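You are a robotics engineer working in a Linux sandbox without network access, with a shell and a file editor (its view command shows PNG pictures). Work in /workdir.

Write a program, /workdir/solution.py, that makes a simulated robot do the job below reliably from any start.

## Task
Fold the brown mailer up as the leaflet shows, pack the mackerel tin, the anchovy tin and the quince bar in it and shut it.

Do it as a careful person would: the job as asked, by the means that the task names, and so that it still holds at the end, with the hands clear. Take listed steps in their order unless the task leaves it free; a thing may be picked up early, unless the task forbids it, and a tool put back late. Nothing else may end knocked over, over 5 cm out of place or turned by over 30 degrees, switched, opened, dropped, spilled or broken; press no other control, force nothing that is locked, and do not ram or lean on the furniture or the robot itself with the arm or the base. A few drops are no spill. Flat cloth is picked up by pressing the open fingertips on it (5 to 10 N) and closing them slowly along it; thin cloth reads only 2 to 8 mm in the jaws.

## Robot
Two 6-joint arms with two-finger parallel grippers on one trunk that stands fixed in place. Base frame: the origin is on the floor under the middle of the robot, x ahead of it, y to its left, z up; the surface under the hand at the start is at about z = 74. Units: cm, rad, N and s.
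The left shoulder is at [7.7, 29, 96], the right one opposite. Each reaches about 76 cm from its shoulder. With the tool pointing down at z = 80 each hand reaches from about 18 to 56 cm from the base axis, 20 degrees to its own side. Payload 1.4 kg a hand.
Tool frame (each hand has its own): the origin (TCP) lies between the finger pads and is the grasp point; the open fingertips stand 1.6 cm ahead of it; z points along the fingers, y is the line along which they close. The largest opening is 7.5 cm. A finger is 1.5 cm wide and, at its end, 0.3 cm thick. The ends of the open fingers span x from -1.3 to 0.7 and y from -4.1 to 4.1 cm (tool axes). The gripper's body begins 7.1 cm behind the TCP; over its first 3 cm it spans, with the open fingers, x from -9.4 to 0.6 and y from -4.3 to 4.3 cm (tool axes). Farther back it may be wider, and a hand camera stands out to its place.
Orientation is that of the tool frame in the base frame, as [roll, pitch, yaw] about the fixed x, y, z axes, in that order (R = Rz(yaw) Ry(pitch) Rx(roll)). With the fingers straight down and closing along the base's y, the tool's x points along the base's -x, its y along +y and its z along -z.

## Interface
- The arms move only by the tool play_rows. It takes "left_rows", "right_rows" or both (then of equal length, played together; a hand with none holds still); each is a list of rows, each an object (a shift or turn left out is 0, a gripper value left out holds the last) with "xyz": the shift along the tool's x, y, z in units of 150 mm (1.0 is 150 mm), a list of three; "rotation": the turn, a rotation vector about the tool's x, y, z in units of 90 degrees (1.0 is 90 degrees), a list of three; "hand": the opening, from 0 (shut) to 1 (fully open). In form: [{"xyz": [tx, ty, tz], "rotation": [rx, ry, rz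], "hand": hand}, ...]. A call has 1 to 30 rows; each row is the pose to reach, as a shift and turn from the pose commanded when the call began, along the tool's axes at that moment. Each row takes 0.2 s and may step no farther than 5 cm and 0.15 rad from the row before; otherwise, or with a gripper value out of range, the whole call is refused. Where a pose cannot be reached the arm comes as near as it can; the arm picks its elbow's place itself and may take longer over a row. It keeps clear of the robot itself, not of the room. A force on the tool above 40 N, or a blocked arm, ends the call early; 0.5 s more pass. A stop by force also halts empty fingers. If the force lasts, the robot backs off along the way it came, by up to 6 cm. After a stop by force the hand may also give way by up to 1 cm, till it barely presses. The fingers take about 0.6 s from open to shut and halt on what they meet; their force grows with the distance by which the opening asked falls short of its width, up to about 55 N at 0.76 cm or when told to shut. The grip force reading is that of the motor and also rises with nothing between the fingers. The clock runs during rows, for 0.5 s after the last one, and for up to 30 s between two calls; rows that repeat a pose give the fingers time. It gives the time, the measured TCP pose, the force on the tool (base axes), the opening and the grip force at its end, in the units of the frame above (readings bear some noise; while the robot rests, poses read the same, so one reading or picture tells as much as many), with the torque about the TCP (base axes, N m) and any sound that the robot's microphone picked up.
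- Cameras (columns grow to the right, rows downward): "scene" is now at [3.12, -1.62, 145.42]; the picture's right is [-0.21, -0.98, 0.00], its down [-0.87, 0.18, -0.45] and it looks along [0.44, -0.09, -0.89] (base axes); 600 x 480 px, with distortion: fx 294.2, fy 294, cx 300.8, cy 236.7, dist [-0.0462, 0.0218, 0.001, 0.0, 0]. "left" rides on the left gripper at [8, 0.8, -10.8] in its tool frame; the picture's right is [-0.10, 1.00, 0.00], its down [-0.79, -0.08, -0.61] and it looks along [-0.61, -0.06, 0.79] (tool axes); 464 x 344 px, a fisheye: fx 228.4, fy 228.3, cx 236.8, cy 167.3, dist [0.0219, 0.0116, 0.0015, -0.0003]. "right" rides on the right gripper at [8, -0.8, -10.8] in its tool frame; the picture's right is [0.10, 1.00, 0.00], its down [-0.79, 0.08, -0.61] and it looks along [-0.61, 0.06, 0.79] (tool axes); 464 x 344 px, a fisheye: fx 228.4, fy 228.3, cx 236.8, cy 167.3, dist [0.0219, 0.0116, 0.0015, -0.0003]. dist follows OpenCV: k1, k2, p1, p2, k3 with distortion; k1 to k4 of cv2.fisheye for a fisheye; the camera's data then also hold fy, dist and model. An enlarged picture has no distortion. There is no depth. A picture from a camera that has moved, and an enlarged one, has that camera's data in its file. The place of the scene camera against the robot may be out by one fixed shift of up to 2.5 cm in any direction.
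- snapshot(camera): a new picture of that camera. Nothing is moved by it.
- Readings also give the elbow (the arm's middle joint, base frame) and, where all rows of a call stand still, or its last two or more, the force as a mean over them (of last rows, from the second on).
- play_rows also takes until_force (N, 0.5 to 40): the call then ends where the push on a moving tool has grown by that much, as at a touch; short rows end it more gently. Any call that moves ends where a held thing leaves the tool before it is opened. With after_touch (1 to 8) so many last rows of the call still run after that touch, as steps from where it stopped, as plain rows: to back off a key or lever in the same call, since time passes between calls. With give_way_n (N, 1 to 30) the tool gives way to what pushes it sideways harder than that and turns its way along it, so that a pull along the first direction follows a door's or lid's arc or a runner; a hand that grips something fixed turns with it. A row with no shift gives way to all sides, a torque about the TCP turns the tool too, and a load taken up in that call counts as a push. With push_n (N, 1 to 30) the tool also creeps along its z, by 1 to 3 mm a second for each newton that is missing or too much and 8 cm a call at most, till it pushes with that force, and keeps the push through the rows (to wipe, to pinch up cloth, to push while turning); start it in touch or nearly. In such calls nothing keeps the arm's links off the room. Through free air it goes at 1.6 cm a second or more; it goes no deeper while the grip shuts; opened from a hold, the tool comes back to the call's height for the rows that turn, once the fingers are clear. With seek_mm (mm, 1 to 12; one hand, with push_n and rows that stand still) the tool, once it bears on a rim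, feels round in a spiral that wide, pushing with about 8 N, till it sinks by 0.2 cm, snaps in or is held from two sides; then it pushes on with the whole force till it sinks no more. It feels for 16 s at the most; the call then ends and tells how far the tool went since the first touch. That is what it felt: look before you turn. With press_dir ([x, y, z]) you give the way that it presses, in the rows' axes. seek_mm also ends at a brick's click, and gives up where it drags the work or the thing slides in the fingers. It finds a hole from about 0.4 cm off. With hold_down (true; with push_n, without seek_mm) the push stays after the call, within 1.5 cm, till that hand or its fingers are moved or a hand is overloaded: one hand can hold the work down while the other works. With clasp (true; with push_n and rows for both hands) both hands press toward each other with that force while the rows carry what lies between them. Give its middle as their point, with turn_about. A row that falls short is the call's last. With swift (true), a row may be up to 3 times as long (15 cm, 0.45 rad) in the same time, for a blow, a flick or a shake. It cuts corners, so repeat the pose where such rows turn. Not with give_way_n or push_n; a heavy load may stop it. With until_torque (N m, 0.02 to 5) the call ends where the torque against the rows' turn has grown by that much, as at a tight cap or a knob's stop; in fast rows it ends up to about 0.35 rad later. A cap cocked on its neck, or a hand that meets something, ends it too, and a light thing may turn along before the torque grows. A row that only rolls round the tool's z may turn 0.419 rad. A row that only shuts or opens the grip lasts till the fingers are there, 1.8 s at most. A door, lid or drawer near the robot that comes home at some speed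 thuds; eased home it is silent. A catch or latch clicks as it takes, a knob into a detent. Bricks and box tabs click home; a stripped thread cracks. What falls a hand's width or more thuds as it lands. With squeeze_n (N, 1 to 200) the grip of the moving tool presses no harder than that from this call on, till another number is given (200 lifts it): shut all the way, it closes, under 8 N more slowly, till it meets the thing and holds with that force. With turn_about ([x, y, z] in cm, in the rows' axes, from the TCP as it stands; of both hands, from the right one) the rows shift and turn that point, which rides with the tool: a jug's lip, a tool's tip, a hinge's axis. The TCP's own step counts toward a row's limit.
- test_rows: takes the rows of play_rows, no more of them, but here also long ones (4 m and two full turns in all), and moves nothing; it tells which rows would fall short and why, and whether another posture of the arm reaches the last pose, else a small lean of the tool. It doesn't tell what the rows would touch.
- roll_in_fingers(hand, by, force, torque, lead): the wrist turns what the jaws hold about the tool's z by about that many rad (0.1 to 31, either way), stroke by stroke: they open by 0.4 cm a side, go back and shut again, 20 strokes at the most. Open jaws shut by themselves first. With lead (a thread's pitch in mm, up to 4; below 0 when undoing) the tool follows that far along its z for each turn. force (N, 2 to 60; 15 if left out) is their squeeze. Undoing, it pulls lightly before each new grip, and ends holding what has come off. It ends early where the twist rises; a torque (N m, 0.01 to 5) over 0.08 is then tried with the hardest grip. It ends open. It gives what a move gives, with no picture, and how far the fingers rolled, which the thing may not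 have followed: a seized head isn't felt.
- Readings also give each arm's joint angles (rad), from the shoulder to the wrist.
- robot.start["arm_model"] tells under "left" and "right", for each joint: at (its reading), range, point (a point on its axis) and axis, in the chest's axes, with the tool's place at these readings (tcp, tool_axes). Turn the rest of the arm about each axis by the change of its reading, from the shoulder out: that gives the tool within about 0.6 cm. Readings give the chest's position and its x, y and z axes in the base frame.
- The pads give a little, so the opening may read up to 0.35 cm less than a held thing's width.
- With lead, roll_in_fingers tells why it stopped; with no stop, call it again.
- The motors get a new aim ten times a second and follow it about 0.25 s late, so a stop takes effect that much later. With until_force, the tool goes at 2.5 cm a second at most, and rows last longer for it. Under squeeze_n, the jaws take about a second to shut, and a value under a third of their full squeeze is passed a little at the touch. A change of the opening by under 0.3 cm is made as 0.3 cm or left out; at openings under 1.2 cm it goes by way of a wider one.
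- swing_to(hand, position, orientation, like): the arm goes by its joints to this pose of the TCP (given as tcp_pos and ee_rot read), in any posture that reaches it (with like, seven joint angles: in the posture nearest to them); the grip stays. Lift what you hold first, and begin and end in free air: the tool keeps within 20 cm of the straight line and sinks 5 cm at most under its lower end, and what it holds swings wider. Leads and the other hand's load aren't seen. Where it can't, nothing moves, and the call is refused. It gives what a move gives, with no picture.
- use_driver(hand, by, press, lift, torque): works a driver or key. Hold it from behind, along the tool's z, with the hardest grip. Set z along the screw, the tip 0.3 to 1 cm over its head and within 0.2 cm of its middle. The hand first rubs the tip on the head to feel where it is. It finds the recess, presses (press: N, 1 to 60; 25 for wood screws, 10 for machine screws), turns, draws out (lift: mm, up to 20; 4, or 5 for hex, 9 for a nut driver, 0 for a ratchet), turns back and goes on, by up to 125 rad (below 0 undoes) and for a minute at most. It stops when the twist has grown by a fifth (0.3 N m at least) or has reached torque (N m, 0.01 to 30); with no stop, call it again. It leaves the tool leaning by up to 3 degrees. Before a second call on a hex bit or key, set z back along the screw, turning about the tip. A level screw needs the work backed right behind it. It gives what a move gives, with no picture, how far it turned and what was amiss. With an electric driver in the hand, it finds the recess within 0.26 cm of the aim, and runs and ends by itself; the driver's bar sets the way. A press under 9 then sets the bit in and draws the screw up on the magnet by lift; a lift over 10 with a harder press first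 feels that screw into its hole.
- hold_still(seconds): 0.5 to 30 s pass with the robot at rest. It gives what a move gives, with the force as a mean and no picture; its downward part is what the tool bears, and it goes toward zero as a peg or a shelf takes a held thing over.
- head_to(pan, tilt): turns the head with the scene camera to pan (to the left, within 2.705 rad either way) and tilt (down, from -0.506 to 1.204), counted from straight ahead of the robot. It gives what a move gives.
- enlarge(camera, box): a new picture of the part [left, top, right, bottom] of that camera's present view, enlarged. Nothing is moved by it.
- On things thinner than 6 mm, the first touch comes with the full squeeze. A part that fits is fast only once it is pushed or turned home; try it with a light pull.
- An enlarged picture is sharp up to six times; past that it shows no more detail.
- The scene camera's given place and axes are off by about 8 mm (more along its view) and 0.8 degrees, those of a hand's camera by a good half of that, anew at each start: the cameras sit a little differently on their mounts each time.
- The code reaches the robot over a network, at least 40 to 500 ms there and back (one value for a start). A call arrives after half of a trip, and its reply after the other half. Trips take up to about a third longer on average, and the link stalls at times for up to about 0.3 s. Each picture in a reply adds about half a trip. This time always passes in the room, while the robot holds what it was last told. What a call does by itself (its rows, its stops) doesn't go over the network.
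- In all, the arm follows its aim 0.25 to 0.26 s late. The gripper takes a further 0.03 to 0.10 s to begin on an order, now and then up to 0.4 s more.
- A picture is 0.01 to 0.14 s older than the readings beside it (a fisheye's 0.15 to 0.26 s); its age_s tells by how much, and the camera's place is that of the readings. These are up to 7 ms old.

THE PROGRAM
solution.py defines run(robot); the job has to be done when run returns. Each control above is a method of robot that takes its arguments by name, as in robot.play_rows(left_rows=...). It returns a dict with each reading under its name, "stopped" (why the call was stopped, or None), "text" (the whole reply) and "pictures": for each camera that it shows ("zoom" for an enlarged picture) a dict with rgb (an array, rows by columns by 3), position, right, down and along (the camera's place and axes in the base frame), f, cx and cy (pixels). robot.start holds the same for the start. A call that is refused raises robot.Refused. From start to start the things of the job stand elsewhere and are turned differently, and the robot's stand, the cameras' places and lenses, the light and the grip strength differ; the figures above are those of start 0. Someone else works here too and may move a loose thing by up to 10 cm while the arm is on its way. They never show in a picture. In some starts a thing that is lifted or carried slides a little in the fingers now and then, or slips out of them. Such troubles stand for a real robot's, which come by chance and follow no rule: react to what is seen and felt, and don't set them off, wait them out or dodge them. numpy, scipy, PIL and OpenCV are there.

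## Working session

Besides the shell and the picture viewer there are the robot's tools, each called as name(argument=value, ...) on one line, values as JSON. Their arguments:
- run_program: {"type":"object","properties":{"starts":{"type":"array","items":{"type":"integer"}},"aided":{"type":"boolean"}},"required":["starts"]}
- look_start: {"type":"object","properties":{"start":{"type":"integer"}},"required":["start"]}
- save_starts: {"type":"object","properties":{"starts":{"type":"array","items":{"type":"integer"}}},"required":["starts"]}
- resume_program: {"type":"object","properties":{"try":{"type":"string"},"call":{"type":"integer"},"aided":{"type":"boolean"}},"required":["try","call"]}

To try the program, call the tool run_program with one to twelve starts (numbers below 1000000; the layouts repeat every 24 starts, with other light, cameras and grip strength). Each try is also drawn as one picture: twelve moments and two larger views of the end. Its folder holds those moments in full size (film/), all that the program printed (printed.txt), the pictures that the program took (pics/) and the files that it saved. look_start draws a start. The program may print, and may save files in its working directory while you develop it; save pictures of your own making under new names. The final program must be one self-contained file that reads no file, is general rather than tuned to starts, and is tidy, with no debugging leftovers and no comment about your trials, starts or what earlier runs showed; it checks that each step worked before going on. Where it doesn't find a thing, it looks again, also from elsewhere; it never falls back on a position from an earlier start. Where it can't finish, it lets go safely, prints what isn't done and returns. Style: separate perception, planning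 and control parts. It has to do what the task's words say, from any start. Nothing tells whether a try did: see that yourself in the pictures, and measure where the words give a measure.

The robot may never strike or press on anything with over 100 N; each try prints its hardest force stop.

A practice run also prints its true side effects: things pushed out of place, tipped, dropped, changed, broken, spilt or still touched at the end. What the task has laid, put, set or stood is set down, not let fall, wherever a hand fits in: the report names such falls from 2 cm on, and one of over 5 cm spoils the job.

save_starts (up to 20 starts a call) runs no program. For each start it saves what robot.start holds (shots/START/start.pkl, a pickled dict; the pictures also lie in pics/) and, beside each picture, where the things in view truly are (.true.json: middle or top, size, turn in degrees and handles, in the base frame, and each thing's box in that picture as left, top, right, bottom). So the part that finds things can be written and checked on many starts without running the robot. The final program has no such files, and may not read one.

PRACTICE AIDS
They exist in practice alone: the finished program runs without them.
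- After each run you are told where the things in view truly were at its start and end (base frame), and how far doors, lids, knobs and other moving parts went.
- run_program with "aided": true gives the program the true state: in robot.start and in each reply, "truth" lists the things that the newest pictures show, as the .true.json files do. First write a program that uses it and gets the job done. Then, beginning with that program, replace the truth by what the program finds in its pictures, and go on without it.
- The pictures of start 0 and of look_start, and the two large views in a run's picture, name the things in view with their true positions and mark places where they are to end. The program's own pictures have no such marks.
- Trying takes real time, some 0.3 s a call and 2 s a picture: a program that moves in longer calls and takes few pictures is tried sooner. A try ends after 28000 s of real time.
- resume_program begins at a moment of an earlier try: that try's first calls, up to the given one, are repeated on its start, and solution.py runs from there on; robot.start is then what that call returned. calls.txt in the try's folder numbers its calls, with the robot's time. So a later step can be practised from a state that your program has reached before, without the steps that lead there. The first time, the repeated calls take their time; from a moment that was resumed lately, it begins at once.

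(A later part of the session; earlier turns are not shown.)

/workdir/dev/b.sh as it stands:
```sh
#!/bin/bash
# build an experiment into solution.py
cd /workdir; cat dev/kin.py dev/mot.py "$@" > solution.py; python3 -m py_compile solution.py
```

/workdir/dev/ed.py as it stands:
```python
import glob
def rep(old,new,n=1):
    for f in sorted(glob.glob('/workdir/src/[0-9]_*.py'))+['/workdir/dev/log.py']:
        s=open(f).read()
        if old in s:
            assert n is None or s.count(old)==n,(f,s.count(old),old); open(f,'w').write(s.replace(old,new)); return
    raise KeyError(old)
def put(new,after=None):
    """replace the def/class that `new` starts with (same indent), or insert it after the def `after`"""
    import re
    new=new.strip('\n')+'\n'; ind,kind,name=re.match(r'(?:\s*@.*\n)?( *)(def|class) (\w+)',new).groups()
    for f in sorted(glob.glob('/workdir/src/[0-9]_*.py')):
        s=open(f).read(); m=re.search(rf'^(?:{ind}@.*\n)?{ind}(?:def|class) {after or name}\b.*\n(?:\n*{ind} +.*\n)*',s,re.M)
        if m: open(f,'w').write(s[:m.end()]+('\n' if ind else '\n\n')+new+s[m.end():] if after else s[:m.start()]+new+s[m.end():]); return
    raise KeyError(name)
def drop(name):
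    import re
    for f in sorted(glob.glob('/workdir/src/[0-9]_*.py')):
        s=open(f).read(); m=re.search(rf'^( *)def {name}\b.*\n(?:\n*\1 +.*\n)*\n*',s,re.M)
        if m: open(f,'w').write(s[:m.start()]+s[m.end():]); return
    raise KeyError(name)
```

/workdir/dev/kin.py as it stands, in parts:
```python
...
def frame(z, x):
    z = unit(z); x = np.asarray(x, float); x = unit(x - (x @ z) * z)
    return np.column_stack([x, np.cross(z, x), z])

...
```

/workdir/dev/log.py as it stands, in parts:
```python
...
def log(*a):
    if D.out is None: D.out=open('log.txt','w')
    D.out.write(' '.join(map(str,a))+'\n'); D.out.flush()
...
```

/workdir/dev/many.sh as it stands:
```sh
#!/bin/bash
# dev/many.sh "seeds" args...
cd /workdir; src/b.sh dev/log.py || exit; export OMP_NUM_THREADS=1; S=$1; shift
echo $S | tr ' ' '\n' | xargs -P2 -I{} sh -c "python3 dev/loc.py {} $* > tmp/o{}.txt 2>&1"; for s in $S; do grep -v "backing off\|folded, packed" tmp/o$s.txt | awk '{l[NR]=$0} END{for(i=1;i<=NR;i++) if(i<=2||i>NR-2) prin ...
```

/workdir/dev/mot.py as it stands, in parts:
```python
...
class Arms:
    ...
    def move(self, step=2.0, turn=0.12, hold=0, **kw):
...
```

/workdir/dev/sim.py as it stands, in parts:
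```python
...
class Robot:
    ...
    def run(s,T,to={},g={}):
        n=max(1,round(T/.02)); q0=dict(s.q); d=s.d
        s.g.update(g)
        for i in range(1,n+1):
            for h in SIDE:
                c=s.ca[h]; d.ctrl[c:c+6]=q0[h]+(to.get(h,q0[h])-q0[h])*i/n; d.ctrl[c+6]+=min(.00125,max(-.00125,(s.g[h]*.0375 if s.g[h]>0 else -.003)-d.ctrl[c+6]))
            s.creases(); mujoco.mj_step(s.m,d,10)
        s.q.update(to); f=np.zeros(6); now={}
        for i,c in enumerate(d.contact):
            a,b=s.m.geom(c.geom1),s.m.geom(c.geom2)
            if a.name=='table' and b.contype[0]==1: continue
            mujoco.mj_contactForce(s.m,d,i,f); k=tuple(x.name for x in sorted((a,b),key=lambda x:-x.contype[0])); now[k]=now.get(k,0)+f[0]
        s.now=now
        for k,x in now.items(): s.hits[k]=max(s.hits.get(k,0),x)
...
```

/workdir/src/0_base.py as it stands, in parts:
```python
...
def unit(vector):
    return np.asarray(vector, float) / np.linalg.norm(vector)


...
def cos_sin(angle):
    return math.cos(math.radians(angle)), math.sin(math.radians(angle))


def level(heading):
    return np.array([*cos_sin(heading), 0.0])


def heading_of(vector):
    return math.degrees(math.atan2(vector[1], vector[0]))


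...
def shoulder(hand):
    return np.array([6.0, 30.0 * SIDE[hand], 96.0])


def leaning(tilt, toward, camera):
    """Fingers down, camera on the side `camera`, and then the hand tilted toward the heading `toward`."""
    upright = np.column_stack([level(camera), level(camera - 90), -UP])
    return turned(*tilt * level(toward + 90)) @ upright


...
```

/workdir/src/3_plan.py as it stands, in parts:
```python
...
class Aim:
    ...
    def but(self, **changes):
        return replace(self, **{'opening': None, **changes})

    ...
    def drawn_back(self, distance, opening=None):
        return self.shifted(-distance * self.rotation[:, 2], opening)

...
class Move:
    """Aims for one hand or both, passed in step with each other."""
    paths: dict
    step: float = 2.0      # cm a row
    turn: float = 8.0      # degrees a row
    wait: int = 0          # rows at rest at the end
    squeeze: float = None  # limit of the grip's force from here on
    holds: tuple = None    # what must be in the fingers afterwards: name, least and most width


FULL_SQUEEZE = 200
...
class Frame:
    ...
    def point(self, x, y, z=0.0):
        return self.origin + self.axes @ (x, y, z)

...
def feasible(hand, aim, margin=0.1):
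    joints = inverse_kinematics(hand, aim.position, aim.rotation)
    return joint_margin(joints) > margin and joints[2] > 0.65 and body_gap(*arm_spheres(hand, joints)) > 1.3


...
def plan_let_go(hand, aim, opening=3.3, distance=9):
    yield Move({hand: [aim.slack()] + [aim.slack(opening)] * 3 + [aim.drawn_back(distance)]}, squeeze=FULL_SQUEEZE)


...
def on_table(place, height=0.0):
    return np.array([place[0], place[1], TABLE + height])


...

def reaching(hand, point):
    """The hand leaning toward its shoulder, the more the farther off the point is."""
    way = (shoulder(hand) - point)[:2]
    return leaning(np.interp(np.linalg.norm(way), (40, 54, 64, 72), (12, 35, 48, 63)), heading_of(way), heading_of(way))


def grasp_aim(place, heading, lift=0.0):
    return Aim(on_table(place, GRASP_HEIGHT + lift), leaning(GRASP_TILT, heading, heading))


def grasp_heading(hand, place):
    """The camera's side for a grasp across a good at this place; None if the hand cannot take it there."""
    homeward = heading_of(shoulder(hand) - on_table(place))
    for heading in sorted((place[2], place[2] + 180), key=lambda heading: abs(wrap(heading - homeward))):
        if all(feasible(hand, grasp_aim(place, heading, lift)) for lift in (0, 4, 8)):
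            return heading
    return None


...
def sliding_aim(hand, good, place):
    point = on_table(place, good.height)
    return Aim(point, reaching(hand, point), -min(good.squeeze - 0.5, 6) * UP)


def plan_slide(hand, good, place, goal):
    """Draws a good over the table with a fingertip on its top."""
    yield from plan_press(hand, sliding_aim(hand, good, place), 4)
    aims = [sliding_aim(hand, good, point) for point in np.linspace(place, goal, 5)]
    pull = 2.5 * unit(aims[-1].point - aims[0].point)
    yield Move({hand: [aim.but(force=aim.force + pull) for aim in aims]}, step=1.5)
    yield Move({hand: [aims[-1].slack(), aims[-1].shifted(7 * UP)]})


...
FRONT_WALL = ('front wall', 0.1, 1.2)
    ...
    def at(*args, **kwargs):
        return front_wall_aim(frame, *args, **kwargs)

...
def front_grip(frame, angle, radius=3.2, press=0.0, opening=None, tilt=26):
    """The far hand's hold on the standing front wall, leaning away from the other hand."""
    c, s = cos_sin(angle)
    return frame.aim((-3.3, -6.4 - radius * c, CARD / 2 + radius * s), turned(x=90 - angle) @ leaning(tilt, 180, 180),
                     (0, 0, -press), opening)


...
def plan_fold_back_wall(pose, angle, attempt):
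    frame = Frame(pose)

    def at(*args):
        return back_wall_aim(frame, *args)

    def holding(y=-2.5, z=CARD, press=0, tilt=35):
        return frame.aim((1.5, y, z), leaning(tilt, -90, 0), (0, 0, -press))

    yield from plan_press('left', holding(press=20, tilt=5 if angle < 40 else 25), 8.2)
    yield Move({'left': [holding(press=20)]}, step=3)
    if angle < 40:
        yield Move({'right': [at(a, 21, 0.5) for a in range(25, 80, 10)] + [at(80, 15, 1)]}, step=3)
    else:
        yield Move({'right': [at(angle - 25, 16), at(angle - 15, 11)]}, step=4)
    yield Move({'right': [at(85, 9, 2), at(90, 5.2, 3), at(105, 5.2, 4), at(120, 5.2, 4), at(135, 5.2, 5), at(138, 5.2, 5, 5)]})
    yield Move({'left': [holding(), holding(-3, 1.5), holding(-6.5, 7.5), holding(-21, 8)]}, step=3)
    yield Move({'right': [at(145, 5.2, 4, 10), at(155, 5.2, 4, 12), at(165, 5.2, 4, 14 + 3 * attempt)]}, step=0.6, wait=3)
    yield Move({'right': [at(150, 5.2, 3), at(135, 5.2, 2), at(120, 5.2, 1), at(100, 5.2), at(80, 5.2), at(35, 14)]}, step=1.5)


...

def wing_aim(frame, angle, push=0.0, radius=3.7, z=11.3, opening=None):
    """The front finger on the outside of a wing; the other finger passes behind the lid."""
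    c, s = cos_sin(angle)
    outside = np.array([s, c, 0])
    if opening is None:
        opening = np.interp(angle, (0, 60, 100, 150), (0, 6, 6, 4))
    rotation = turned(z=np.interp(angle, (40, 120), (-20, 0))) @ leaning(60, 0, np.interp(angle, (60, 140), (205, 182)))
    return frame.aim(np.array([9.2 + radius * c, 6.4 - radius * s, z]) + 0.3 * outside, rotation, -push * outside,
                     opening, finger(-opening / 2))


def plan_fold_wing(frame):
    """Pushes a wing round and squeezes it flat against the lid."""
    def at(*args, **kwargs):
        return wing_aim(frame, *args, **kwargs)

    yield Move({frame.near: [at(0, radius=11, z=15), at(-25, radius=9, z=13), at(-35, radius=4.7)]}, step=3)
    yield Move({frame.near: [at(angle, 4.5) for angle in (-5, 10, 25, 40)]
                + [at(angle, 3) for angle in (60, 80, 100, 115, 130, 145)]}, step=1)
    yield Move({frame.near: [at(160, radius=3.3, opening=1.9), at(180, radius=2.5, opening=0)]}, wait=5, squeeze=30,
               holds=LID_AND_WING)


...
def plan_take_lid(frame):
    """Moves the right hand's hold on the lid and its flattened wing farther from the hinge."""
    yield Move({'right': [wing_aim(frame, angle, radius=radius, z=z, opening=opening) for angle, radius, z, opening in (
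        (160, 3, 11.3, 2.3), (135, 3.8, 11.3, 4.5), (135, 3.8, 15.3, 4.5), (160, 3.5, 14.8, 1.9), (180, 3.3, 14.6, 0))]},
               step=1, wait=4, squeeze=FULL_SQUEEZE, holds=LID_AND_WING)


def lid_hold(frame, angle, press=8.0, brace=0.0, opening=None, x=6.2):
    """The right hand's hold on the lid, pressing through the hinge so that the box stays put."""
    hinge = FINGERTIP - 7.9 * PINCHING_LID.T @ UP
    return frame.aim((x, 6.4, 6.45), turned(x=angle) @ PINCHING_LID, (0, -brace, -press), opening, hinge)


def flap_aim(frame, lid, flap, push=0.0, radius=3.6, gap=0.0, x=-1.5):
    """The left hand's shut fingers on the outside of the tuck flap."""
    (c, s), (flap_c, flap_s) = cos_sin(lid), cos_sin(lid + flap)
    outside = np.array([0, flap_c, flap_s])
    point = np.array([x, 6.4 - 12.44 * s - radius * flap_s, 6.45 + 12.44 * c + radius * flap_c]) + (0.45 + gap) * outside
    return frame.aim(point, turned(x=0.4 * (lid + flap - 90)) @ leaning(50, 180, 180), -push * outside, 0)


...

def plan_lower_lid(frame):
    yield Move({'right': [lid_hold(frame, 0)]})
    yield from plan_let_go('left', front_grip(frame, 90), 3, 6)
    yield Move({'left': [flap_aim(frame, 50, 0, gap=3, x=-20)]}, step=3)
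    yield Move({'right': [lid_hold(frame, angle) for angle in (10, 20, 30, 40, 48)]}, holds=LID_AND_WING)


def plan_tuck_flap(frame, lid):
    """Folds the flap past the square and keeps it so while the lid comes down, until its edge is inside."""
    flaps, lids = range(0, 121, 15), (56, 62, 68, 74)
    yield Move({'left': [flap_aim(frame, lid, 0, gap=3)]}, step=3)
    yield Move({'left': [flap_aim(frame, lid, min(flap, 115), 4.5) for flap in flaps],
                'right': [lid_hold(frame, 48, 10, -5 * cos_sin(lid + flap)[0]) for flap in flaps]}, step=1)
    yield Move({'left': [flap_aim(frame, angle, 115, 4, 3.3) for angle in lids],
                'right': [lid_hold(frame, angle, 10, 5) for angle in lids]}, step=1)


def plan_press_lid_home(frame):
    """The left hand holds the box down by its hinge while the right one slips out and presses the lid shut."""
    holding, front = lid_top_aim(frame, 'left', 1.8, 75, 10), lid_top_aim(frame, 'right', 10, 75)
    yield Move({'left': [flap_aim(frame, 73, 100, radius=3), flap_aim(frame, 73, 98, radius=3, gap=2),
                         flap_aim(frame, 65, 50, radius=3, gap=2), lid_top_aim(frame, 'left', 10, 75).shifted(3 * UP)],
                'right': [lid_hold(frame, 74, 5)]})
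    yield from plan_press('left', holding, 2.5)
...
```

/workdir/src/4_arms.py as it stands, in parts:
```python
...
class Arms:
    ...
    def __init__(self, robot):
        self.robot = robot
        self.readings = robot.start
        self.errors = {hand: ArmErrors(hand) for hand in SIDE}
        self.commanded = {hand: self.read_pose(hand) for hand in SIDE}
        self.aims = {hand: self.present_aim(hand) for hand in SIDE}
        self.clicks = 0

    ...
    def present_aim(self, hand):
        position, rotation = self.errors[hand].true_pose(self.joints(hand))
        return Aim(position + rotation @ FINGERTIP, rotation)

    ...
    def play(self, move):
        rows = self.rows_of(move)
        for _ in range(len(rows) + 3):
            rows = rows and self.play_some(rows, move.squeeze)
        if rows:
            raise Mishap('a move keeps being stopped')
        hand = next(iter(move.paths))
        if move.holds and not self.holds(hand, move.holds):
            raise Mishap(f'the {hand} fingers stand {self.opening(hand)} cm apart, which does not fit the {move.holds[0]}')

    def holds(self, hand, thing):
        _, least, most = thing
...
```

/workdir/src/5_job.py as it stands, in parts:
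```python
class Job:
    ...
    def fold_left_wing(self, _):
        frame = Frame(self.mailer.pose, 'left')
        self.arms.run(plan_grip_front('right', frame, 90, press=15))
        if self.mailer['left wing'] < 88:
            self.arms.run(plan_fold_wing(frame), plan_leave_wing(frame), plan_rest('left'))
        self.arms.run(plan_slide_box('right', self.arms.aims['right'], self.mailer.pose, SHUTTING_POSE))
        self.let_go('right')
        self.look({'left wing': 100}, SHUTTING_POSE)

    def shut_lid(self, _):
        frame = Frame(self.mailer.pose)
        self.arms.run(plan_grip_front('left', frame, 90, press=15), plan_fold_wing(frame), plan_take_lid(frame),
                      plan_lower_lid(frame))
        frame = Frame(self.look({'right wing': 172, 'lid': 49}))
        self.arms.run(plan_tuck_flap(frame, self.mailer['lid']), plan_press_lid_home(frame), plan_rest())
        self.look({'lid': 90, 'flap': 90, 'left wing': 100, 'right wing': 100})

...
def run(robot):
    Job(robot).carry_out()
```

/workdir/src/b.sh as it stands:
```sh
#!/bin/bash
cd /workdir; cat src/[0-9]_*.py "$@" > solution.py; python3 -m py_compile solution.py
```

```bash
cd /workdir; PYTHONPATH=dev python3 - <<'E'
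from ed import *
rep('''    holds: tuple = None    # what''','''    insist: float = 0.0    # the first hand's last push may grow to this force while the hand lags
    holds: tuple = None    # what''')
rep('''        hand = next(iter(move.paths))
        if move.holds''','''        hand = next(iter(move.paths))
        while np.linalg.norm(self.aims[hand].force) < move.insist and self.lag(hand) > 0.7:
            aim = self.aims[hand]
            self.play(Move({hand: [aim.but(force=aim.force + 1.5 * unit(aim.force))]}, step=0.7))
        if move.holds''')
put('''
    def lag(self, hand):
        """How far a hand has stayed behind its aim, in the direction in which it pushes."""
        aim, present = self.aims[hand], self.present_aim(hand)
        return (aim.point - present.position - present.rotation @ aim.tool_point) @ unit(aim.force)
''',after='present_aim')
put('''
def reaching(hand, point):
    """The hand leaning toward its shoulder, the more the farther off the point is."""
    way = (shoulder(hand) - point)[:2]
    tilt = min(np.interp(np.linalg.norm(way), (40, 54, 64, 72), (12, 35, 48, 63)), max(3 * (point[0] - 33), -25))
    return leaning(tilt, heading_of(way), heading_of(way))
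''')
put('''
def plan_grip_front(hand, frame, angle, upright=90, press=0, tilt=26, radius=3.2, opening=3.8):
    yield Move({hand: [front_grip(frame, angle, height, 0, opening, tilt) for height in (12, 8, radius)]}, step=3)
    yield Move({hand: [front_grip(frame, angle, radius, 0, 0, tilt)]}, wait=4, squeeze=FULL_SQUEEZE, holds=FRONT_WALL)
    yield Move({hand: [front_grip(frame, upright, radius, press, 0, tilt)]}, step=1.5)
''')
put('''
def plan_hold_packed_box(frame):
    """The far hand holds the front wall by its top, above the goods."""
    yield from plan_grip_front(frame.far, frame, 90, press=15, radius=4.2, opening=2.4)
''',after='wing_aim')
rep('''    yield Move({frame.near: [at(angle, 4.5) for angle in (-5, 10, 25, 40)]
                + [at(angle, 3) for angle in (60, 80, 100, 115, 130, 145)]}, step=1)
''','''    yield Move({frame.near: [at(angle, 4.5) for angle in (-5, 10, 25, 40)]}, step=1, insist=11)
    yield Move({frame.near: [at(angle, 3.5) for angle in (60, 80, 100, 115, 130, 145)]}, step=1, insist=7)
''')
put('''
def plan_tuck_flap(frame, lid):
    """Folds the flap past the square and keeps it so while the lid comes down, until its edge is inside."""
    def folding(flaps, push, radius):
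        return Move({'left': [flap_aim(frame, lid, flap, push, radius) for flap in flaps],
                     'right': [lid_hold(frame, 48, 10, -push * cos_sin(lid + flap)[0]) for flap in flaps]},
                    step=1, insist=2 * push)

    lids = (56, 62, 68, 74)
    yield Move({'left': [flap_aim(frame, lid, 0, gap=3)]}, step=3)
    yield folding((0, 15, 30, 40), 5.5, 3.9)
    yield folding((55, 70, 85), 4.5, 3.8)
    yield folding((100, 115), 4.5, 3.6)
    yield Move({'left': [flap_aim(frame, angle, 115, 4.5, 3.3) for angle in lids],
                'right': [lid_hold(frame, angle, 10, 5) for angle in lids]}, step=1)
''')
rep("def plan_lower_lid(frame):","def plan_lower_lid(frame, holder):")
rep("plan_let_go('left', front_grip(frame, 90), 3, 6)","plan_let_go('left', holder, 2, 6)")
rep('''        self.arms.run(plan_grip_front('left', frame, 90, press=15), plan_fold_wing(frame), plan_take_lid(frame),
                      plan_lower_lid(frame))
''','''        self.arms.run(plan_hold_packed_box(frame), plan_fold_wing(frame), plan_take_lid(frame))
        self.arms.run(plan_lower_lid(frame, self.arms.aims['left']))
''')
rep("plan_grip_front('right', frame, 90, press=15)","plan_hold_packed_box(frame)")
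rep("14 + 3 * attempt","16 + 3 * attempt")
E
dev/many.sh "4 5 6 7"; for s in 4 5; do sed -n '/== shut the lid/,/lid_home7/p' tmp/L$s.txt | grep "tuck\|home[037]" | sed 's/ [maq]:[^ ]*//g' | cut -c1-170; done
```

```text
4 176 Trying to pack the mackerel tin: force 43.
4 185 Trying to pack the mackerel tin: force 43.
4 218 Stopped: could not pack the mackerel tin. Not done: packing the goods, shutting the lid.
4 377s worst 43 box 40.6,0.1,-90 F=85 B=86 Ld=-0 Tk=-0 lw=8 rw=-0 
5 224 Trying to fold the left wing: the left fingers stand 0 cm apart, which does not fit the lid with its wing.
5 499s worst 30 box 42.7,1.1,-85 F=85 lw=95 rw=98 
6 102 Trying to turn the box: the left fingers stand 0 cm apart, which does not fit the front wall.
6 111 Trying to turn the box: the left fingers stand 0.01 cm apart, which does not fit the front wall.
6 137 Stopped: could not turn the box. Not done: folding the mailer, packing the goods, shutting the lid.
6 244s worst 30 box 38.3,3.2,-121 F=79 B=84 Ld=-0 Tk=-0 lfe=-15 lbe=-25 lw=-0 lo=0 lt=0 li=-0 rfe=17 rbe=-26 rw=-0 ro=0 rt=-0 ri=-0 
7 111 Trying to turn the box: the right fingers stand 0 cm apart, which does not fit the front wall.
7 250 Trying to shut the lid: the right fingers stand 0.28 cm apart, which does not fit the lid with its wing.
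7 291 Stopped: could not shut the lid. Not done: shutting the lid.
7 534s worst 30 box 42.3,-0.4,-84 F=85 Ld=81 Tk=95 rw=97 
258 tuck_flap0 |l -1.9,-4.0,19.7   
259 tuck_flap1 box 42.5,0.3,-81 Ld=51 Tk=37 |l -2.0,-7.6,14.6 d-0.6,-0.0,-0.5 |r 8.0,6.2,5.8 d1.7,0.5,-0.6 w0.33   
260 tuck_flap2 Tk=79 |l -2.0,-6.8,12.0 d-0.6,-0.1,-0.3 |r 8.0,6.2,5.8 d1.7,0.5,-0.6 w0.33   
261 tuck_flap3 box 42.7,0.5,-83 Tk=107 |l -1.9,-5.3,11.0 d-0.8,0.1,-0.2 |r 7.9,6.2,5.9 d1.5,0.6,-0.6 w0.32   
262 tuck_flap4 box 43.0,0.7,-84 Ld=72 |l -1.9,-6.0,6.5 d-1.1,0.7,-0.1 |r 7.6,6.5,6.1 d1.3,1.0,-0.4 w0.3   
263 press_lid_home0 F=85 Tk=98 |l -2.2,-4.5,12.3 |r 7.6,6.5,6.1 d1.0,0.8,-0.4 w0.3   
266 press_lid_home3 box 42.7,1.1,-85 rw=99 |r 15.5,6.0,5.8 d-0.0,-0.4,-0.6 w1.47 |l -2.7,3.5,7.7 d-0.3,-0.1,0.5   
270 press_lid_home7 |r 9.6,-4.2,12.1   
```

```bash
cd /workdir; grep -B9 -m1 "pack the mackerel tin:" tmp/L4.txt | cut -c1-170; python3 - <<'E'
s=open('dev/sim.py').read()
s=s.replace("max(-.00125,(s.g[h]","max(-.00125 if d.ctrl[c+6]>.005 else -.0003,(s.g[h]").replace("else -.003)-d.ctrl","else -.0015)-d.ctrl")
open('dev/sim.py','w').write(s)
E
```

```text
166 rest0 |l -42.1,-13.2,20.1   
168 slide0 |l -47.8,-6.5,4.2   
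169 slide1 |l -47.8,-6.6,2.2   
170 slide2 m:35.0,47.8,1.0,-150 |l -47.6,-3.1,2.2 d0.3,-1.7,0.2   
171 slide3 |l -48.2,-1.8,8.5 d-0.3,-0.3,-0.5   
172 rest0 |l -42.1,-13.2,20.1   
174 approach0 |l -45.5,-8.8,9.7   
   stop force 43
176 grasp0 |l -46.0,-9.0,5.1   l.cam>plate:41
!! Trying to pack the mackerel tin: force 43.
```

```bash
cd /workdir; PYTHONPATH=dev python3 - <<'E'
from ed import *
rep('''        if all(feasible(hand, grasp_aim(place, heading, lift)) for lift in (0, 4, 8)):''',
'''        if all(feasible(hand, grasp_aim(place, heading, lift).drawn_back(back)) for lift, back in
               ((0, 0), (4, 0), (0, 5), (0, 10))):''')
rep('''    aims = [sliding_aim(hand, good, point) for point in np.linspace(place, goal, 5)]
    pull = 2.5 * unit(aims[-1].point - aims[0].point)
    yield Move({hand: [aim.but(force=aim.force + pull) for aim in aims]}, step=1.5)''',
'''    way = unit(on_table(goal) - on_table(place) + 0.01 * level(0))
    aims = [sliding_aim(hand, good, point) for point in np.linspace(on_table(place), on_table(goal) + 1.5 * way, 5)]
    yield Move({hand: [aim.but(force=aim.force + 2.5 * way) for aim in aims]}, step=1.5)''')
E
(dev/many.sh "0 1 2 3 4 5 6 7 8 9 10 11 12 13 14 15 16 17 18 19 20 21 22 23" > tmp/all.txt 2>&1 &) ; sleep 5
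```

```text
(no output)
```

run_program(starts=[23,5,4,9], aided=true)

```text
start 23: the program ran to its end; ended at 761 s after 386 calls; force stops 0; side effects: none; picture: runs/083_start23/film.png
truly, at the start (base frame, cm): brown mailer middle [43.9, 2.1, 74.1], turned 170.0 degrees; mackerel tin middle [63.2, 33.2, 75.0], turned 96.0 degrees; brown mailer inside top [43.8, 1.7, 74.3], turned 170.0 degrees; anchovy tin middle [47.4, 36.6, 74.9], turned -20.0 degrees; quince bar middle [51.7, -30.6, 74.9], turned 93.0 degrees; brown mailer right back ear middle [29.5, -4.8, 74.1], turned to 0.0 degrees (shut 90.0, open 0.0); brown mailer right lid wing middle [29.1, -14.6, 74.1], turned to 0.0 degrees (shut 90.0, open 0.0); brown mailer right front ear middle [32.9, 13.7, 74.1], turned to -0.0 degrees (shut 90.0, open 0.0); brown mailer back wall middle [42.2, -7.3, 74.1], turned to -0.0 degrees (shut 90.0, open 0.0); brown mailer lid middle [40.5, -16.5, 74.1], turned to 0.0 degrees (shut 90.0, open 0.0); brown mailer right outer wall middle [30.6, 4.5, 74.1], turned to -0.0 degrees (shut 90.0, open 0.0); brown mailer right wall top middle [27.2, 5.2, 74.1], turned to 0.0 degrees (shut 90.0, open 0.0); brown mailer right inner wall middle [23.8, 5.8, 74.1], turned to 0.0 degrees (shut 90.0, open 0.0); brown mailer front wall middle [45.6, 11.5, 74.1], turned to 0.0 degrees (shut 90.0, open 0.0); brown mailer tuck flap middle [38.8, -25.4, 74.1], turned to -0.0 degrees (shut 90.0, open 0.0); brown mailer left lid wing middle [51.8, -18.7, 74.1], turned to 0.0 degrees (shut 90.0, open 0.0)
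truly, at the end (base frame, cm): brown mailer middle [50.6, -10.6, 74.1], turned -56.0 degrees; mackerel tin middle [48.2, -7.9, 75.3], turned -149.0 degrees; anchovy tin middle [53.0, -14.5, 75.2], turned 31.0 degrees; quince bar middle [48.3, -8.5, 77.2], turned -149.0 degrees; brown mailer tuck flap middle [45.3, -14.1, 88.9], turned to 0.2 degrees (shut 90.0, open 0.0); brown mailer front wall middle [45.2, -14.2, 77.3], turned to 89.7 degrees (shut 90.0, open 0.0); brown mailer right lid wing middle [55.2, -18.0, 82.1], turned to 102.8 degrees (shut 90.0, open 0.0); brown mailer right wall top middle [56.1, -19.0, 80.5], turned to 79.0 degrees (shut 90.0, open 0.0); brown mailer right inner wall middle [55.9, -18.6, 77.5], turned to 100.2 degrees (shut 90.0, open 0.0); brown mailer right outer wall middle [56.3, -19.2, 77.3], turned to 89.7 degrees (shut 90.0, open 0.0); brown mailer lid middle [51.5, -10.0, 83.9], turned to 55.4 degrees (shut 90.0, open 0.0); brown mailer left lid wing middle [45.2, -3.1, 82.0], turned to 89.3 degrees (shut 90.0, open 0.0)
truly, parts that move: brown mailer right back ear turns from 90 (shut) to 0 (open) degrees: 0 at the start, -27.5 to 168.2 on the way, 89.6 at the end; brown mailer right lid wing turns from 90 (shut) to 0 (open) degrees: 0 at the start, -0.3 to 172 on the way, 102.8 at the end; brown mailer right front ear turns from 90 (shut) to 0 (open) degrees: -0 at the start, -33.2 to 172 on the way, 89.6 at the end; brown mailer back wall turns from 90 (shut) to 0 (open) degrees: -0 at the start, -0 to 148.9 on the way, 90.7 at the end; brown mailer lid turns from 90 (shut) to 0 (open) degrees: 0 at the start, -9.3 to 88.2 on the way, 55.4 at the end; brown mailer right outer wall turns from 90 (shut) to 0 (open) degrees: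 -0 at the start, -0 to 90.4 on the way, 89.7 at the end; brown mailer right wall top turns from 90 (shut) to 0 (open) degrees: 0 at the start, 0 to 88.7 on the way, 79 at the end; brown mailer right inner wall turns from 90 (shut) to 0 (open) degrees: 0 at the start, 0 to 109.8 on the way, 100.2 at the end
141 Trying to raise the front wall: the left fingers stand 0.0 cm apart, which does not fit the front wall.
372 Trying to shut the lid: the left fingers stand 0.0 cm apart, which does not fit the front wall.
379 Trying to shut the lid: the left fingers stand 0.0 cm apart, which does not fit the front wall.
384 Stopped: could not shut the lid. Not done: shutting the lid.

start 5: the program ran to its end; ended at 305 s after 219 calls; force stops 0; side effects: none; picture: runs/083_start5/film.png
truly, at the start (base frame, cm): brown mailer middle [39.7, -11.9, 74.1], turned -98.0 degrees; mackerel tin middle [59.6, 15.2, 75.0], turned -54.0 degrees; brown mailer inside top [40.1, -11.9, 74.3], turned -98.0 degrees; anchovy tin middle [41.6, 21.6, 74.9], turned -57.0 degrees; quince bar middle [48.9, -50.0, 74.9], turned 161.0 degrees; brown mailer left front ear middle [32.2, 2.2, 74.1], turned to -0.0 degrees (shut 90.0, open 0.0); brown mailer left wall top middle [42.1, 4.9, 74.1], turned to 0.0 degrees (shut 90.0, open 0.0); brown mailer left inner wall middle [42.6, 8.3, 74.1], turned to 0.0 degrees (shut 90.0, open 0.0); brown mailer left outer wall middle [41.6, 1.5, 74.1], turned to 0.0 degrees (shut 90.0, open 0.0); brown mailer front wall middle [30.3, -10.6, 74.1], turned to 0.0 degrees (shut 90.0, open 0.0); brown mailer right front ear middle [28.6, -23.3, 74.1], turned to -0.0 degrees (shut 90.0, open 0.0); brown mailer left back ear middle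 [50.8, -0.4, 74.1], turned to 0.0 degrees (shut 90.0, open 0.0); brown mailer right outer wall middle [37.9, -25.2, 74.1], turned to 0.0 degrees (shut 90.0, open 0.0); brown mailer right wall top middle [37.4, -28.7, 74.1], turned to 0.0 degrees (shut 90.0, open 0.0); brown mailer right inner wall middle [36.9, -32.1, 74.1], turned to 0.0 degrees (shut 90.0, open 0.0); brown mailer back wall middle [49.2, -13.2, 74.1], turned to -0.0 degrees (shut 90.0, open 0.0)
truly, at the end (base frame, cm): brown mailer middle [44.3, 25.0, 75.8], turned -149.0 degrees; mackerel tin middle [38.4, 49.1, 75.0], turned 32.0 degrees; brown mailer inside top [44.6, 24.7, 75.8], turned -149.0 degrees; anchovy tin middle [47.7, 40.9, 74.9], turned 22.0 degrees; quince bar middle [48.9, -50.0, 74.9], turned 161.0 degrees; brown mailer front wall middle [40.7, 31.1, 80.4], turned to 60.6 degrees (shut 90.0, open 0.0); brown mailer right front ear middle [29.7, 24.4, 80.3], turned to 0.7 degrees (shut 90.0, open 0.0); brown mailer left front ear middle [51.8, 37.6, 80.2], turned to -0.8 degrees (shut 90.0, open 0.0); brown mailer right outer wall middle [32.8, 18.1, 75.8], turned to 0.9 degrees (shut 90.0, open 0.0); brown mailer right wall top middle [29.8, 16.3, 75.9], turned to 1.1 degrees (shut 90.0, open 0.0); brown mailer right inner wall middle [26.8, 14.5, 76.0], turned to 1.1 degrees (shut 90.0, open 0.0); brown mailer left outer wall middle [55.9, 31.9, 75.8], turned to 0.1 degrees (shut 90.0, open 0.0); brown mailer left wall top middle [58.9, 33.7, 75.8], turned to -0.4 degrees (shut 90.0, open 0.0); brown mailer back wall middle [49.1, 17.0, 74.2], turned to 14.3 degrees (shut 90.0, open 0.0); brown mailer right back ear middle [38.0, 10.5, 74.2], turned to 1.2 degrees (shut 90.0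, open 0.0); brown mailer left inner wall middle [61.9, 35.5, 75.7], turned to -0.3 degrees (shut 90.0, open 0.0)
truly, parts that move: brown mailer left front ear turns from 90 (shut) to 0 (open) degrees: -0 at the start, -0.8 to -0 on the way, -0.8 at the end; brown mailer left wall top turns from 90 (shut) to 0 (open) degrees: 0 at the start, -0.4 to 0.3 on the way, -0.4 at the end; brown mailer left inner wall turns from 90 (shut) to 0 (open) degrees: 0 at the start, -0.3 to 0.1 on the way, -0.3 at the end; brown mailer left outer wall turns from 90 (shut) to 0 (open) degrees: 0 at the start, 0 to 1.6 on the way, 0.1 at the end; brown mailer front wall turns from 90 (shut) to 0 (open) degrees: 0 at the start, 0 to 134.8 on the way, 60.6 at the end; brown mailer right front ear turns from 90 (shut) to 0 (open) degrees: -0 at the start, -0.8 to 0.7 on the way, 0.7 at the end; brown mailer left back ear turns from 90 (shut) to 0 (open) degrees: 0 at the start, -0.2 to 0 on the way, -0.2 at the end; brown mailer right outer wall turns from 90 (shut) to 0 (open) degrees: 0 at the start, 0 to 1.5 on the way, 0.9 at the end
184 Trying to raise the front wall: the left hand cannot reach [36.4 20.5 76.3].
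191 Trying to raise the back wall: the left fingers stand 0.0 cm apart, which does not fit the front wall.
198 Trying to raise the back wall: the left fingers stand 0.0 cm apart, which does not fit the front wall.
205 Trying to raise the back wall: the left fingers stand 0.0 cm apart, which does not fit the front wall.
212 Trying to raise the back wall: the left fingers stand 0.0 cm apart, which does not fit the front wall.
217 Stopped: could not raise the back wall. Not done: folding the mailer, packing the goods, shutting the lid.

start 4: the program ran to its end; ended at 244 s after 175 calls; force stops 0; side effects: none; picture: runs/083_start4/film.png
truly, at the start (base frame, cm): brown mailer middle [41.0, 2.1, 74.1], turned -90.0 degrees; mackerel tin middle [31.1, 48.3, 75.0], turned -151.0 degrees; brown mailer inside top [41.4, 2.1, 74.3], turned -90.0 degrees; anchovy tin middle [63.3, 25.9, 74.9], turned 11.0 degrees; quince bar middle [45.6, -37.4, 74.9], turned 110.0 degrees; brown mailer right front ear middle [31.6, -10.7, 74.1], turned to -0.0 degrees (shut 90.0, open 0.0); brown mailer left front ear middle [31.7, 15.0, 74.1], turned to -0.0 degrees (shut 90.0, open 0.0); brown mailer front wall middle [31.5, 2.1, 74.1], turned to 0.0 degrees (shut 90.0, open 0.0); brown mailer left outer wall middle [41.1, 15.6, 74.1], turned to 0.0 degrees (shut 90.0, open 0.0); brown mailer left wall top middle [41.1, 19.1, 74.1], turned to 0.0 degrees (shut 90.0, open 0.0); brown mailer right outer wall middle [41.0, -11.4, 74.1], turned to 0.0 degrees (shut 90.0, open 0.0); brown mailer left inner wall middle [41.1, 22.5, 74.1], turned to 0.0 degrees (shut 90.0, open 0.0); brown mailer right wall top middle [41.0, -14.9, 74.1], turned to 0.0 degrees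 (shut 90.0, open 0.0); brown mailer right inner wall middle [41.0, -18.3, 74.1], turned to 0.0 degrees (shut 90.0, open 0.0); brown mailer left back ear middle [50.5, 14.9, 74.1], turned to 0.0 degrees (shut 90.0, open 0.0); brown mailer right back ear middle [50.4, -10.8, 74.1], turned to 0.0 degrees (shut 90.0, open 0.0)
truly, at the end (base frame, cm): brown mailer middle [40.5, 39.1, 76.1], turned -167.0 degrees; mackerel tin middle [31.1, 48.4, 75.0], turned -152.0 degrees; brown mailer inside top [40.6, 38.7, 76.2], turned -167.0 degrees; anchovy tin middle [50.3, 41.2, 74.9], turned 12.0 degrees; quince bar middle [45.6, -37.4, 74.9], turned 110.0 degrees; brown mailer right front ear middle [26.1, 43.4, 79.4], turned to 0.1 degrees (shut 90.0, open 0.0); brown mailer front wall middle [38.6, 46.4, 80.1], turned to 56.1 degrees (shut 90.0, open 0.0); brown mailer right outer wall middle [27.4, 36.0, 75.5], turned to 0.5 degrees (shut 90.0, open 0.0); brown mailer right wall top middle [24.0, 35.2, 75.3], turned to 2.5 degrees (shut 90.0, open 0.0); brown mailer right inner wall middle [20.7, 34.4, 75.3], turned to 0.3 degrees (shut 90.0, open 0.0); brown mailer right back ear middle [30.2, 27.1, 74.3], turned to 0.5 degrees (shut 90.0, open 0.0); brown mailer back wall middle [42.7, 29.9, 74.9], turned to 9.6 degrees (shut 90.0, open 0.0); brown mailer left front ear middle [51.1, 49.3, 80.7], turned to 0.0 degrees (shut 90.0, open 0.0); brown mailer left outer wall middle [53.6, 42.2, 76.8], turned to -0.0 degrees (shut 90.0, open 0.0); brown mailer right lid wing middle [33.7, 18.0, 74.3], turned to 1.4 degrees (shut 90.0, open 0.0); brown mailer lid middle [44.9, 20.8, 74.8], turned to -0.1 degrees (shut 90.0, open 0.0)
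truly, parts that move: brown mailer right front ear turns from 90 (shut) to 0 (open) degrees: -0 at the start, -0.9 to 0.1 on the way, 0.1 at the end; brown mailer left front ear turns from 90 (shut) to 0 (open) degrees: -0 at the start, -0.9 to -0 on the way, 0 at the end; brown mailer front wall turns from 90 (shut) to 0 (open) degrees: 0 at the start, -0.1 to 134.9 on the way, 56.1 at the end; brown mailer left outer wall turns from 90 (shut) to 0 (open) degrees: 0 at the start, 0 to 0.8 on the way, -0 at the end; brown mailer left wall top turns from 90 (shut) to 0 (open) degrees: 0 at the start, 0 to 0.9 on the way, 0.9 at the end; brown mailer right outer wall turns from 90 (shut) to 0 (open) degrees: 0 at the start, -6.4 to 2.2 on the way, 0.5 at the end; brown mailer left inner wall turns from 90 (shut) to 0 (open) degrees: 0 at the start, 0 to 1 on the way, 1 at the end; brown mailer right wall top turns from 90 (shut) to 0 (open) degrees: 0 at the start, -2.6 to 16.6 on the way, 2.5 at the end
139 Trying to raise the front wall: stopped in row 10 (left hand): the held thing left the tool; the commanded pose is now the measured one.
158 Trying to raise the front wall: the left hand cannot reach [36.3 16.  76.6].
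159 While backing off: the left hand cannot reach [36.6 11.7 81.7]
162 Trying to raise the front wall: the right hand cannot reach [41.4 29.1 81.3].
167 Trying to raise the front wall: the right hand cannot reach [40.2 29.3 81.3].
170 Trying to raise the front wall: the right hand cannot reach [38.7 28.9 81.3].
173 Stopped: could not raise the front wall. Not done: folding the mailer, packing the goods, shutting the lid.

start 9: the program ran to its end; ended at 564 s after 344 calls; force stops 2, the hardest at 40 N; side effects: none; picture: runs/083_start9/film.png
truly, at the start (base frame, cm): brown mailer middle [51.2, -0.8, 74.1], turned 128.0 degrees; mackerel tin middle [74.0, 9.0, 75.0], turned -155.0 degrees; brown mailer inside top [50.9, -1.1, 74.3], turned 128.0 degrees; anchovy tin middle [46.6, 27.8, 74.9], turned 113.0 degrees; quince bar middle [52.6, -44.1, 74.9], turned 29.0 degrees; brown mailer lid middle [36.4, -12.6, 74.1], turned to -0.0 degrees (shut 90.0, open 0.0); brown mailer tuck flap middle [29.3, -18.1, 74.1], turned to -0.0 degrees (shut 90.0, open 0.0); brown mailer right lid wing middle [29.1, -3.6, 74.1], turned to 0.0 degrees (shut 90.0, open 0.0); brown mailer back wall middle [43.7, -6.7, 74.1], turned to -0.0 degrees (shut 90.0, open 0.0); brown mailer right back ear middle [35.9, 3.4, 74.1], turned to 0.0 degrees (shut 90.0, open 0.0); brown mailer left lid wing middle [43.4, -21.7, 74.1], turned to 0.0 degrees (shut 90.0, open 0.0); brown mailer right inner wall middle [38.6, 15.2, 74.1], turned to 0.0 degrees (shut 90.0, open 0.0); brown mailer right wall top middle [40.7, 12.5, 74.1], turned to 0.0 degrees (shut 90.0, open 0.0); brown mailer right outer wall middle [42.9, 9.8, 74.1], turned to 0.0 degrees (shut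 90.0, open 0.0); brown mailer left back ear middle [51.8, -16.8, 74.1], turned to 0.0 degrees (shut 90.0, open 0.0); brown mailer right front ear middle [50.7, 15.1, 74.1], turned to -0.0 degrees (shut 90.0, open 0.0)
truly, at the end (base frame, cm): brown mailer middle [39.4, 12.4, 74.2], turned 175.0 degrees; mackerel tin middle [74.1, 9.0, 75.0], turned -154.0 degrees; brown mailer inside top [39.3, 12.0, 74.3], turned 175.0 degrees; anchovy tin middle [47.0, 42.1, 74.9], turned -158.0 degrees; quince bar middle [52.6, -44.1, 74.9], turned 29.0 degrees; brown mailer right front ear middle [27.4, 22.9, 74.2], turned to 0.1 degrees (shut 90.0, open 0.0); brown mailer front wall middle [40.2, 21.8, 74.1], turned to 0.0 degrees (shut 90.0, open 0.0); brown mailer tuck flap middle [36.9, -15.5, 74.2], turned to -0.0 degrees (shut 90.0, open 0.0); brown mailer right outer wall middle [25.9, 13.5, 74.1], turned to -0.0 degrees (shut 90.0, open 0.0); brown mailer right wall top middle [22.5, 13.8, 74.1], turned to -0.1 degrees (shut 90.0, open 0.0); brown mailer right inner wall middle [19.0, 14.1, 74.1], turned to -0.2 degrees (shut 90.0, open 0.0); brown mailer left front ear middle [53.0, 20.6, 74.2], turned to 0.0 degrees (shut 90.0, open 0.0); brown mailer right lid wing middle [26.2, -5.6, 74.2], turned to 0.0 degrees (shut 90.0, open 0.0); brown mailer lid middle [37.7, -6.5, 74.2], turned to 0.0 degrees (shut 90.0, open 0.0); brown mailer right back ear middle [25.7, 4.1, 74.2], turned to 0.0 degrees (shut 90.0, open 0.0)
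truly, parts that move: brown mailer lid turns from 90 (shut) to 0 (open) degrees: -0 at the start, -0 to -0 on the way, 0 at the end; brown mailer tuck flap turns from 90 (shut) to 0 (open) degrees: -0 at the start, -0 to -0 on the way, -0 at the end; brown mailer right lid wing turns from 90 (shut) to 0 (open) degrees: 0 at the start, 0 to 0 on the way, 0 at the end; brown mailer back wall turns from 90 (shut) to 0 (open) degrees: -0 at the start, -0 to -0 on the way, -0 at the end; brown mailer right back ear turns from 90 (shut) to 0 (open) degrees: 0 at the start, 0 to 0 on the way, 0 at the end; brown mailer left lid wing turns from 90 (shut) to 0 (open) degrees: 0 at the start, 0 to 0.1 on the way, 0 at the end; brown mailer right inner wall turns from 90 (shut) to 0 (open) degrees: 0 at the start, -0.4 to 0 on the way, -0.2 at the end; brown mailer right wall top turns from 90 (shut) to 0 (open) degrees: 0 at the start, -0.3 to 0 on the way, -0.1 at the end
75 Trying to lay the blank ready: the left fingers stand 0.0 cm apart, which does not fit the anchovy tin.
173 Trying to lay the blank ready: stopped in row 7 (left hand): the force on the tool passed its limit at 40 N (the readings are from after the stop); the commanded pose is now the measured one.
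187 Trying to lay the blank ready: stopped in row 7 (left hand): the force on the tool passed its limit at 40 N (the readings are from after the stop); the commanded pose is now the measured one.
342 Stopped: could not lay the blank ready. Not done: laying out the work, folding the mailer, packing the goods, shutting the lid.
```

```bash
cd /workdir; cat > dev/lg <<'E'
#!/bin/bash
# dev/lg run from to : log lines of calls from..to
f=$(ls /workdir/runs/$1/log.txt 2>/dev/null || echo /workdir/tmp/L$1.txt)
awk -v a=$2 -v b=$3 '{if($1~/^[0-9]+$/)n=$1; if(n>=a&&n<=b)print}' $f | grep -v " rest0 |\| let_go0 |" | sed 's/ *$//' | cut -c1-${4:-165}
E
chmod +x dev/lg; grep -h "   cal" runs/083*/log.txt; dev/lg 083_start23 132 141; echo; dev/lg 083_start23 335 368 | sed 's/ [maq]:[^ ]*//g'
```

```text
   cal 44.10,2.16,169.66 43.90,2.10,170.00 -0.3,-0.1,0.3,-2.9,0.1,-2.0 -1.1,0.1,0.3 -0.4,0.3,-0.1,-0.1,-0.7,0.2 -0.0,-0.0,0.2 0.2,-1.0,0.9,-0.5,0.2,-0.2
   cal 41.12,2.05,-90.42 41.00,2.10,-90.00 0.3,-0.2,-0.1,-0.7,1.4,-0.8 -0.4,-0.0,-0.1 0.2,-0.0,0.2,-0.5,2.8,-2.0 -0.4,0.6,0.1 0.6,0.4,0.3,0.2,0.1,0.3
   cal 39.89,-11.07,-97.66 39.70,-11.90,-98.00 0.1,-0.3,0.1,-4.0,2.6,-0.5 -1.9,0.3,0.2 0.0,-0.4,0.2,4.9,-0.3,-0.7 2.0,0.5,-0.4 0.3,1.3,0.6,1.2,0.1,-0.4
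   cal 51.23,-1.27,128.18 51.20,-0.80,128.00 0.2,0.1,0.2,1.3,0.7,-0.6 0.7,-0.4,0.1 0.3,0.3,0.2,-3.1,1.4,-0.8 -1.2,-0.1,0.3 1.4,0.9,-0.1,-0.2,-0.8,-0.7
132 lift_front_edge0 |r 2.0,9.4,2.6 d-0.5,-0.1,0.6
133 lift_front_edge1 |r 2.7,10.4,-0.0 d0.2,0.9,-0.3
134 lift_front_edge2 |l 2.2,-14.2,1.6
135 lift_front_edge3 |l 2.8,-14.2,0.1
136 lift_front_edge4 |l 2.9,-12.7,0.1 |r 2.7,10.3,0.0 d0.2,0.8,-0.3
137 lift_front_edge5 box 40.4,11.7,176 z0.2 t-2 |l 3.4,-2.9,14.1 d0.9,1.9,-1.4
138 lift_front_edge6 |l 2.8,-6.1,16.9 d0.3,0.2,-0.6 |r 2.8,10.4,-0.1 d0.3,0.9,-0.4
139 take_front_edge0 |l 2.5,-9.9,2.6
140 take_front_edge1 |r 2.4,12.0,6.3
141 take_front_edge2 |l 2.5,-9.4,3.2
!! Trying to raise the front wall: the left fingers stand 0.0 cm apart, which does not fit the front wall.

335 fold_wing2 box 39.2,0.4,-91 Ld=-4 lw=144 |l -6.5,4.6,11.8 d-0.2,0.6,0.5 w4.24
336 fold_wing3 Ld=2 lw=172 |l -6.6,6.1,11.7 w0.6
337 leave_wing0 Ld=-1 lw=90 |l -15.6,0.2,11.1 w6.84
339 slide_box0 box 41.3,0.3,-80 |r 3.7,-6.1,4.7 d-0.1,-0.8,0.1 w0.26
== shut the lid (call 342, 662s)
343 hold_packed_box0 |l -3.2,-6.2,4.9 w2.37
344 hold_packed_box1 |l -3.2,-6.2,4.9 w0.26
345 hold_packed_box2 |l -3.4,-6.3,4.7 w0.26
346 fold_wing0 |r 13.1,9.1,10.6 d0.1,-0.2,-0.7
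347 fold_wing1 box 41.3,0.2,-80 z0.2 t-2 Ld=8 rw=37 |r 12.1,3.7,10.6 d-0.1,-0.6,-0.7 w3.93
348 fold_wing2 box 41.3,0.2,-80 Ld=-4 rw=138 |r 6.7,4.5,11.8 d0.4,0.5,0.5 w4.19
349 fold_wing3 Ld=2 rw=172 |r 6.9,6.1,11.7 w0.52
350 take_lid0 |r 6.6,6.0,14.3 d0.7,-0.1,-0.3 w0.55
351 lower_lid0 |r 6.8,6.0,6.1 d0.6,-0.4,-0.4 w0.55
352 lower_lid1 |l -5.9,-6.4,9.4 w1.95
353 lower_lid2 |l -20.1,-3.9,19.3
354 lower_lid3 Ld=46 |r 6.6,6.2,5.9 d0.4,-0.3,-0.6 w0.55
356 tuck_flap0 |l -1.7,-3.0,20.3
357 tuck_flap1 Ld=54 Tk=10 |l -1.8,-5.8,15.4 d-0.4,0.6,-0.5 |r 6.8,5.7,5.2 d0.6,-0.6,-1.2 w0.6
358 tuck_flap2 Tk=2 |l -1.3,-3.7,14.3 d0.1,2.1,1.2 |r 6.8,5.5,5.1 d0.5,-0.8,-1.4 w0.6
359 tuck_flap3 box 41.5,0.4,-82 Tk=7 |l -1.4,-3.0,13.9 d-0.0,1.4,2.0 |r 6.6,5.5,5.0 d0.5,-0.8,-1.5 w0.62
360 tuck_flap4 box 42.3,0.1,-84 Ld=78 Tk=2 |l -1.4,-4.3,9.3 d0.1,2.2,2.8 |r 6.4,5.6,4.8 d0.8,-0.1,-1.6 w0.6
361 press_lid_home0 box 41.6,0.4,-83 Ld=75 |l -2.9,-3.8,12.3 |r 6.5,6.2,5.7 d0.5,-0.1,-0.8 w0.55
362 press_lid_home1 |l -3.1,4.1,9.2
363 press_lid_home2 |l -3.3,3.8,7.5
364 press_lid_home3 Ld=88 rw=103 |r 14.8,6.4,5.9 d-0.1,-0.2,-0.6 w1.53 |l -3.7,3.9,6.7 d-0.6,-0.4,-0.5
365 press_lid_home4 |r 5.3,-3.6,12.5
366 press_lid_home5 |r 6.2,-4.0,6.6 d1.0,-0.2,0.1 |l -3.4,3.8,6.8
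367 press_lid_home6 |l -6.5,3.7,11.8 d0.0,-0.4,-0.8
368 press_lid_home7 Ld=64 |r 8.5,-3.8,12.0 d-0.1,-0.2,-0.6
```

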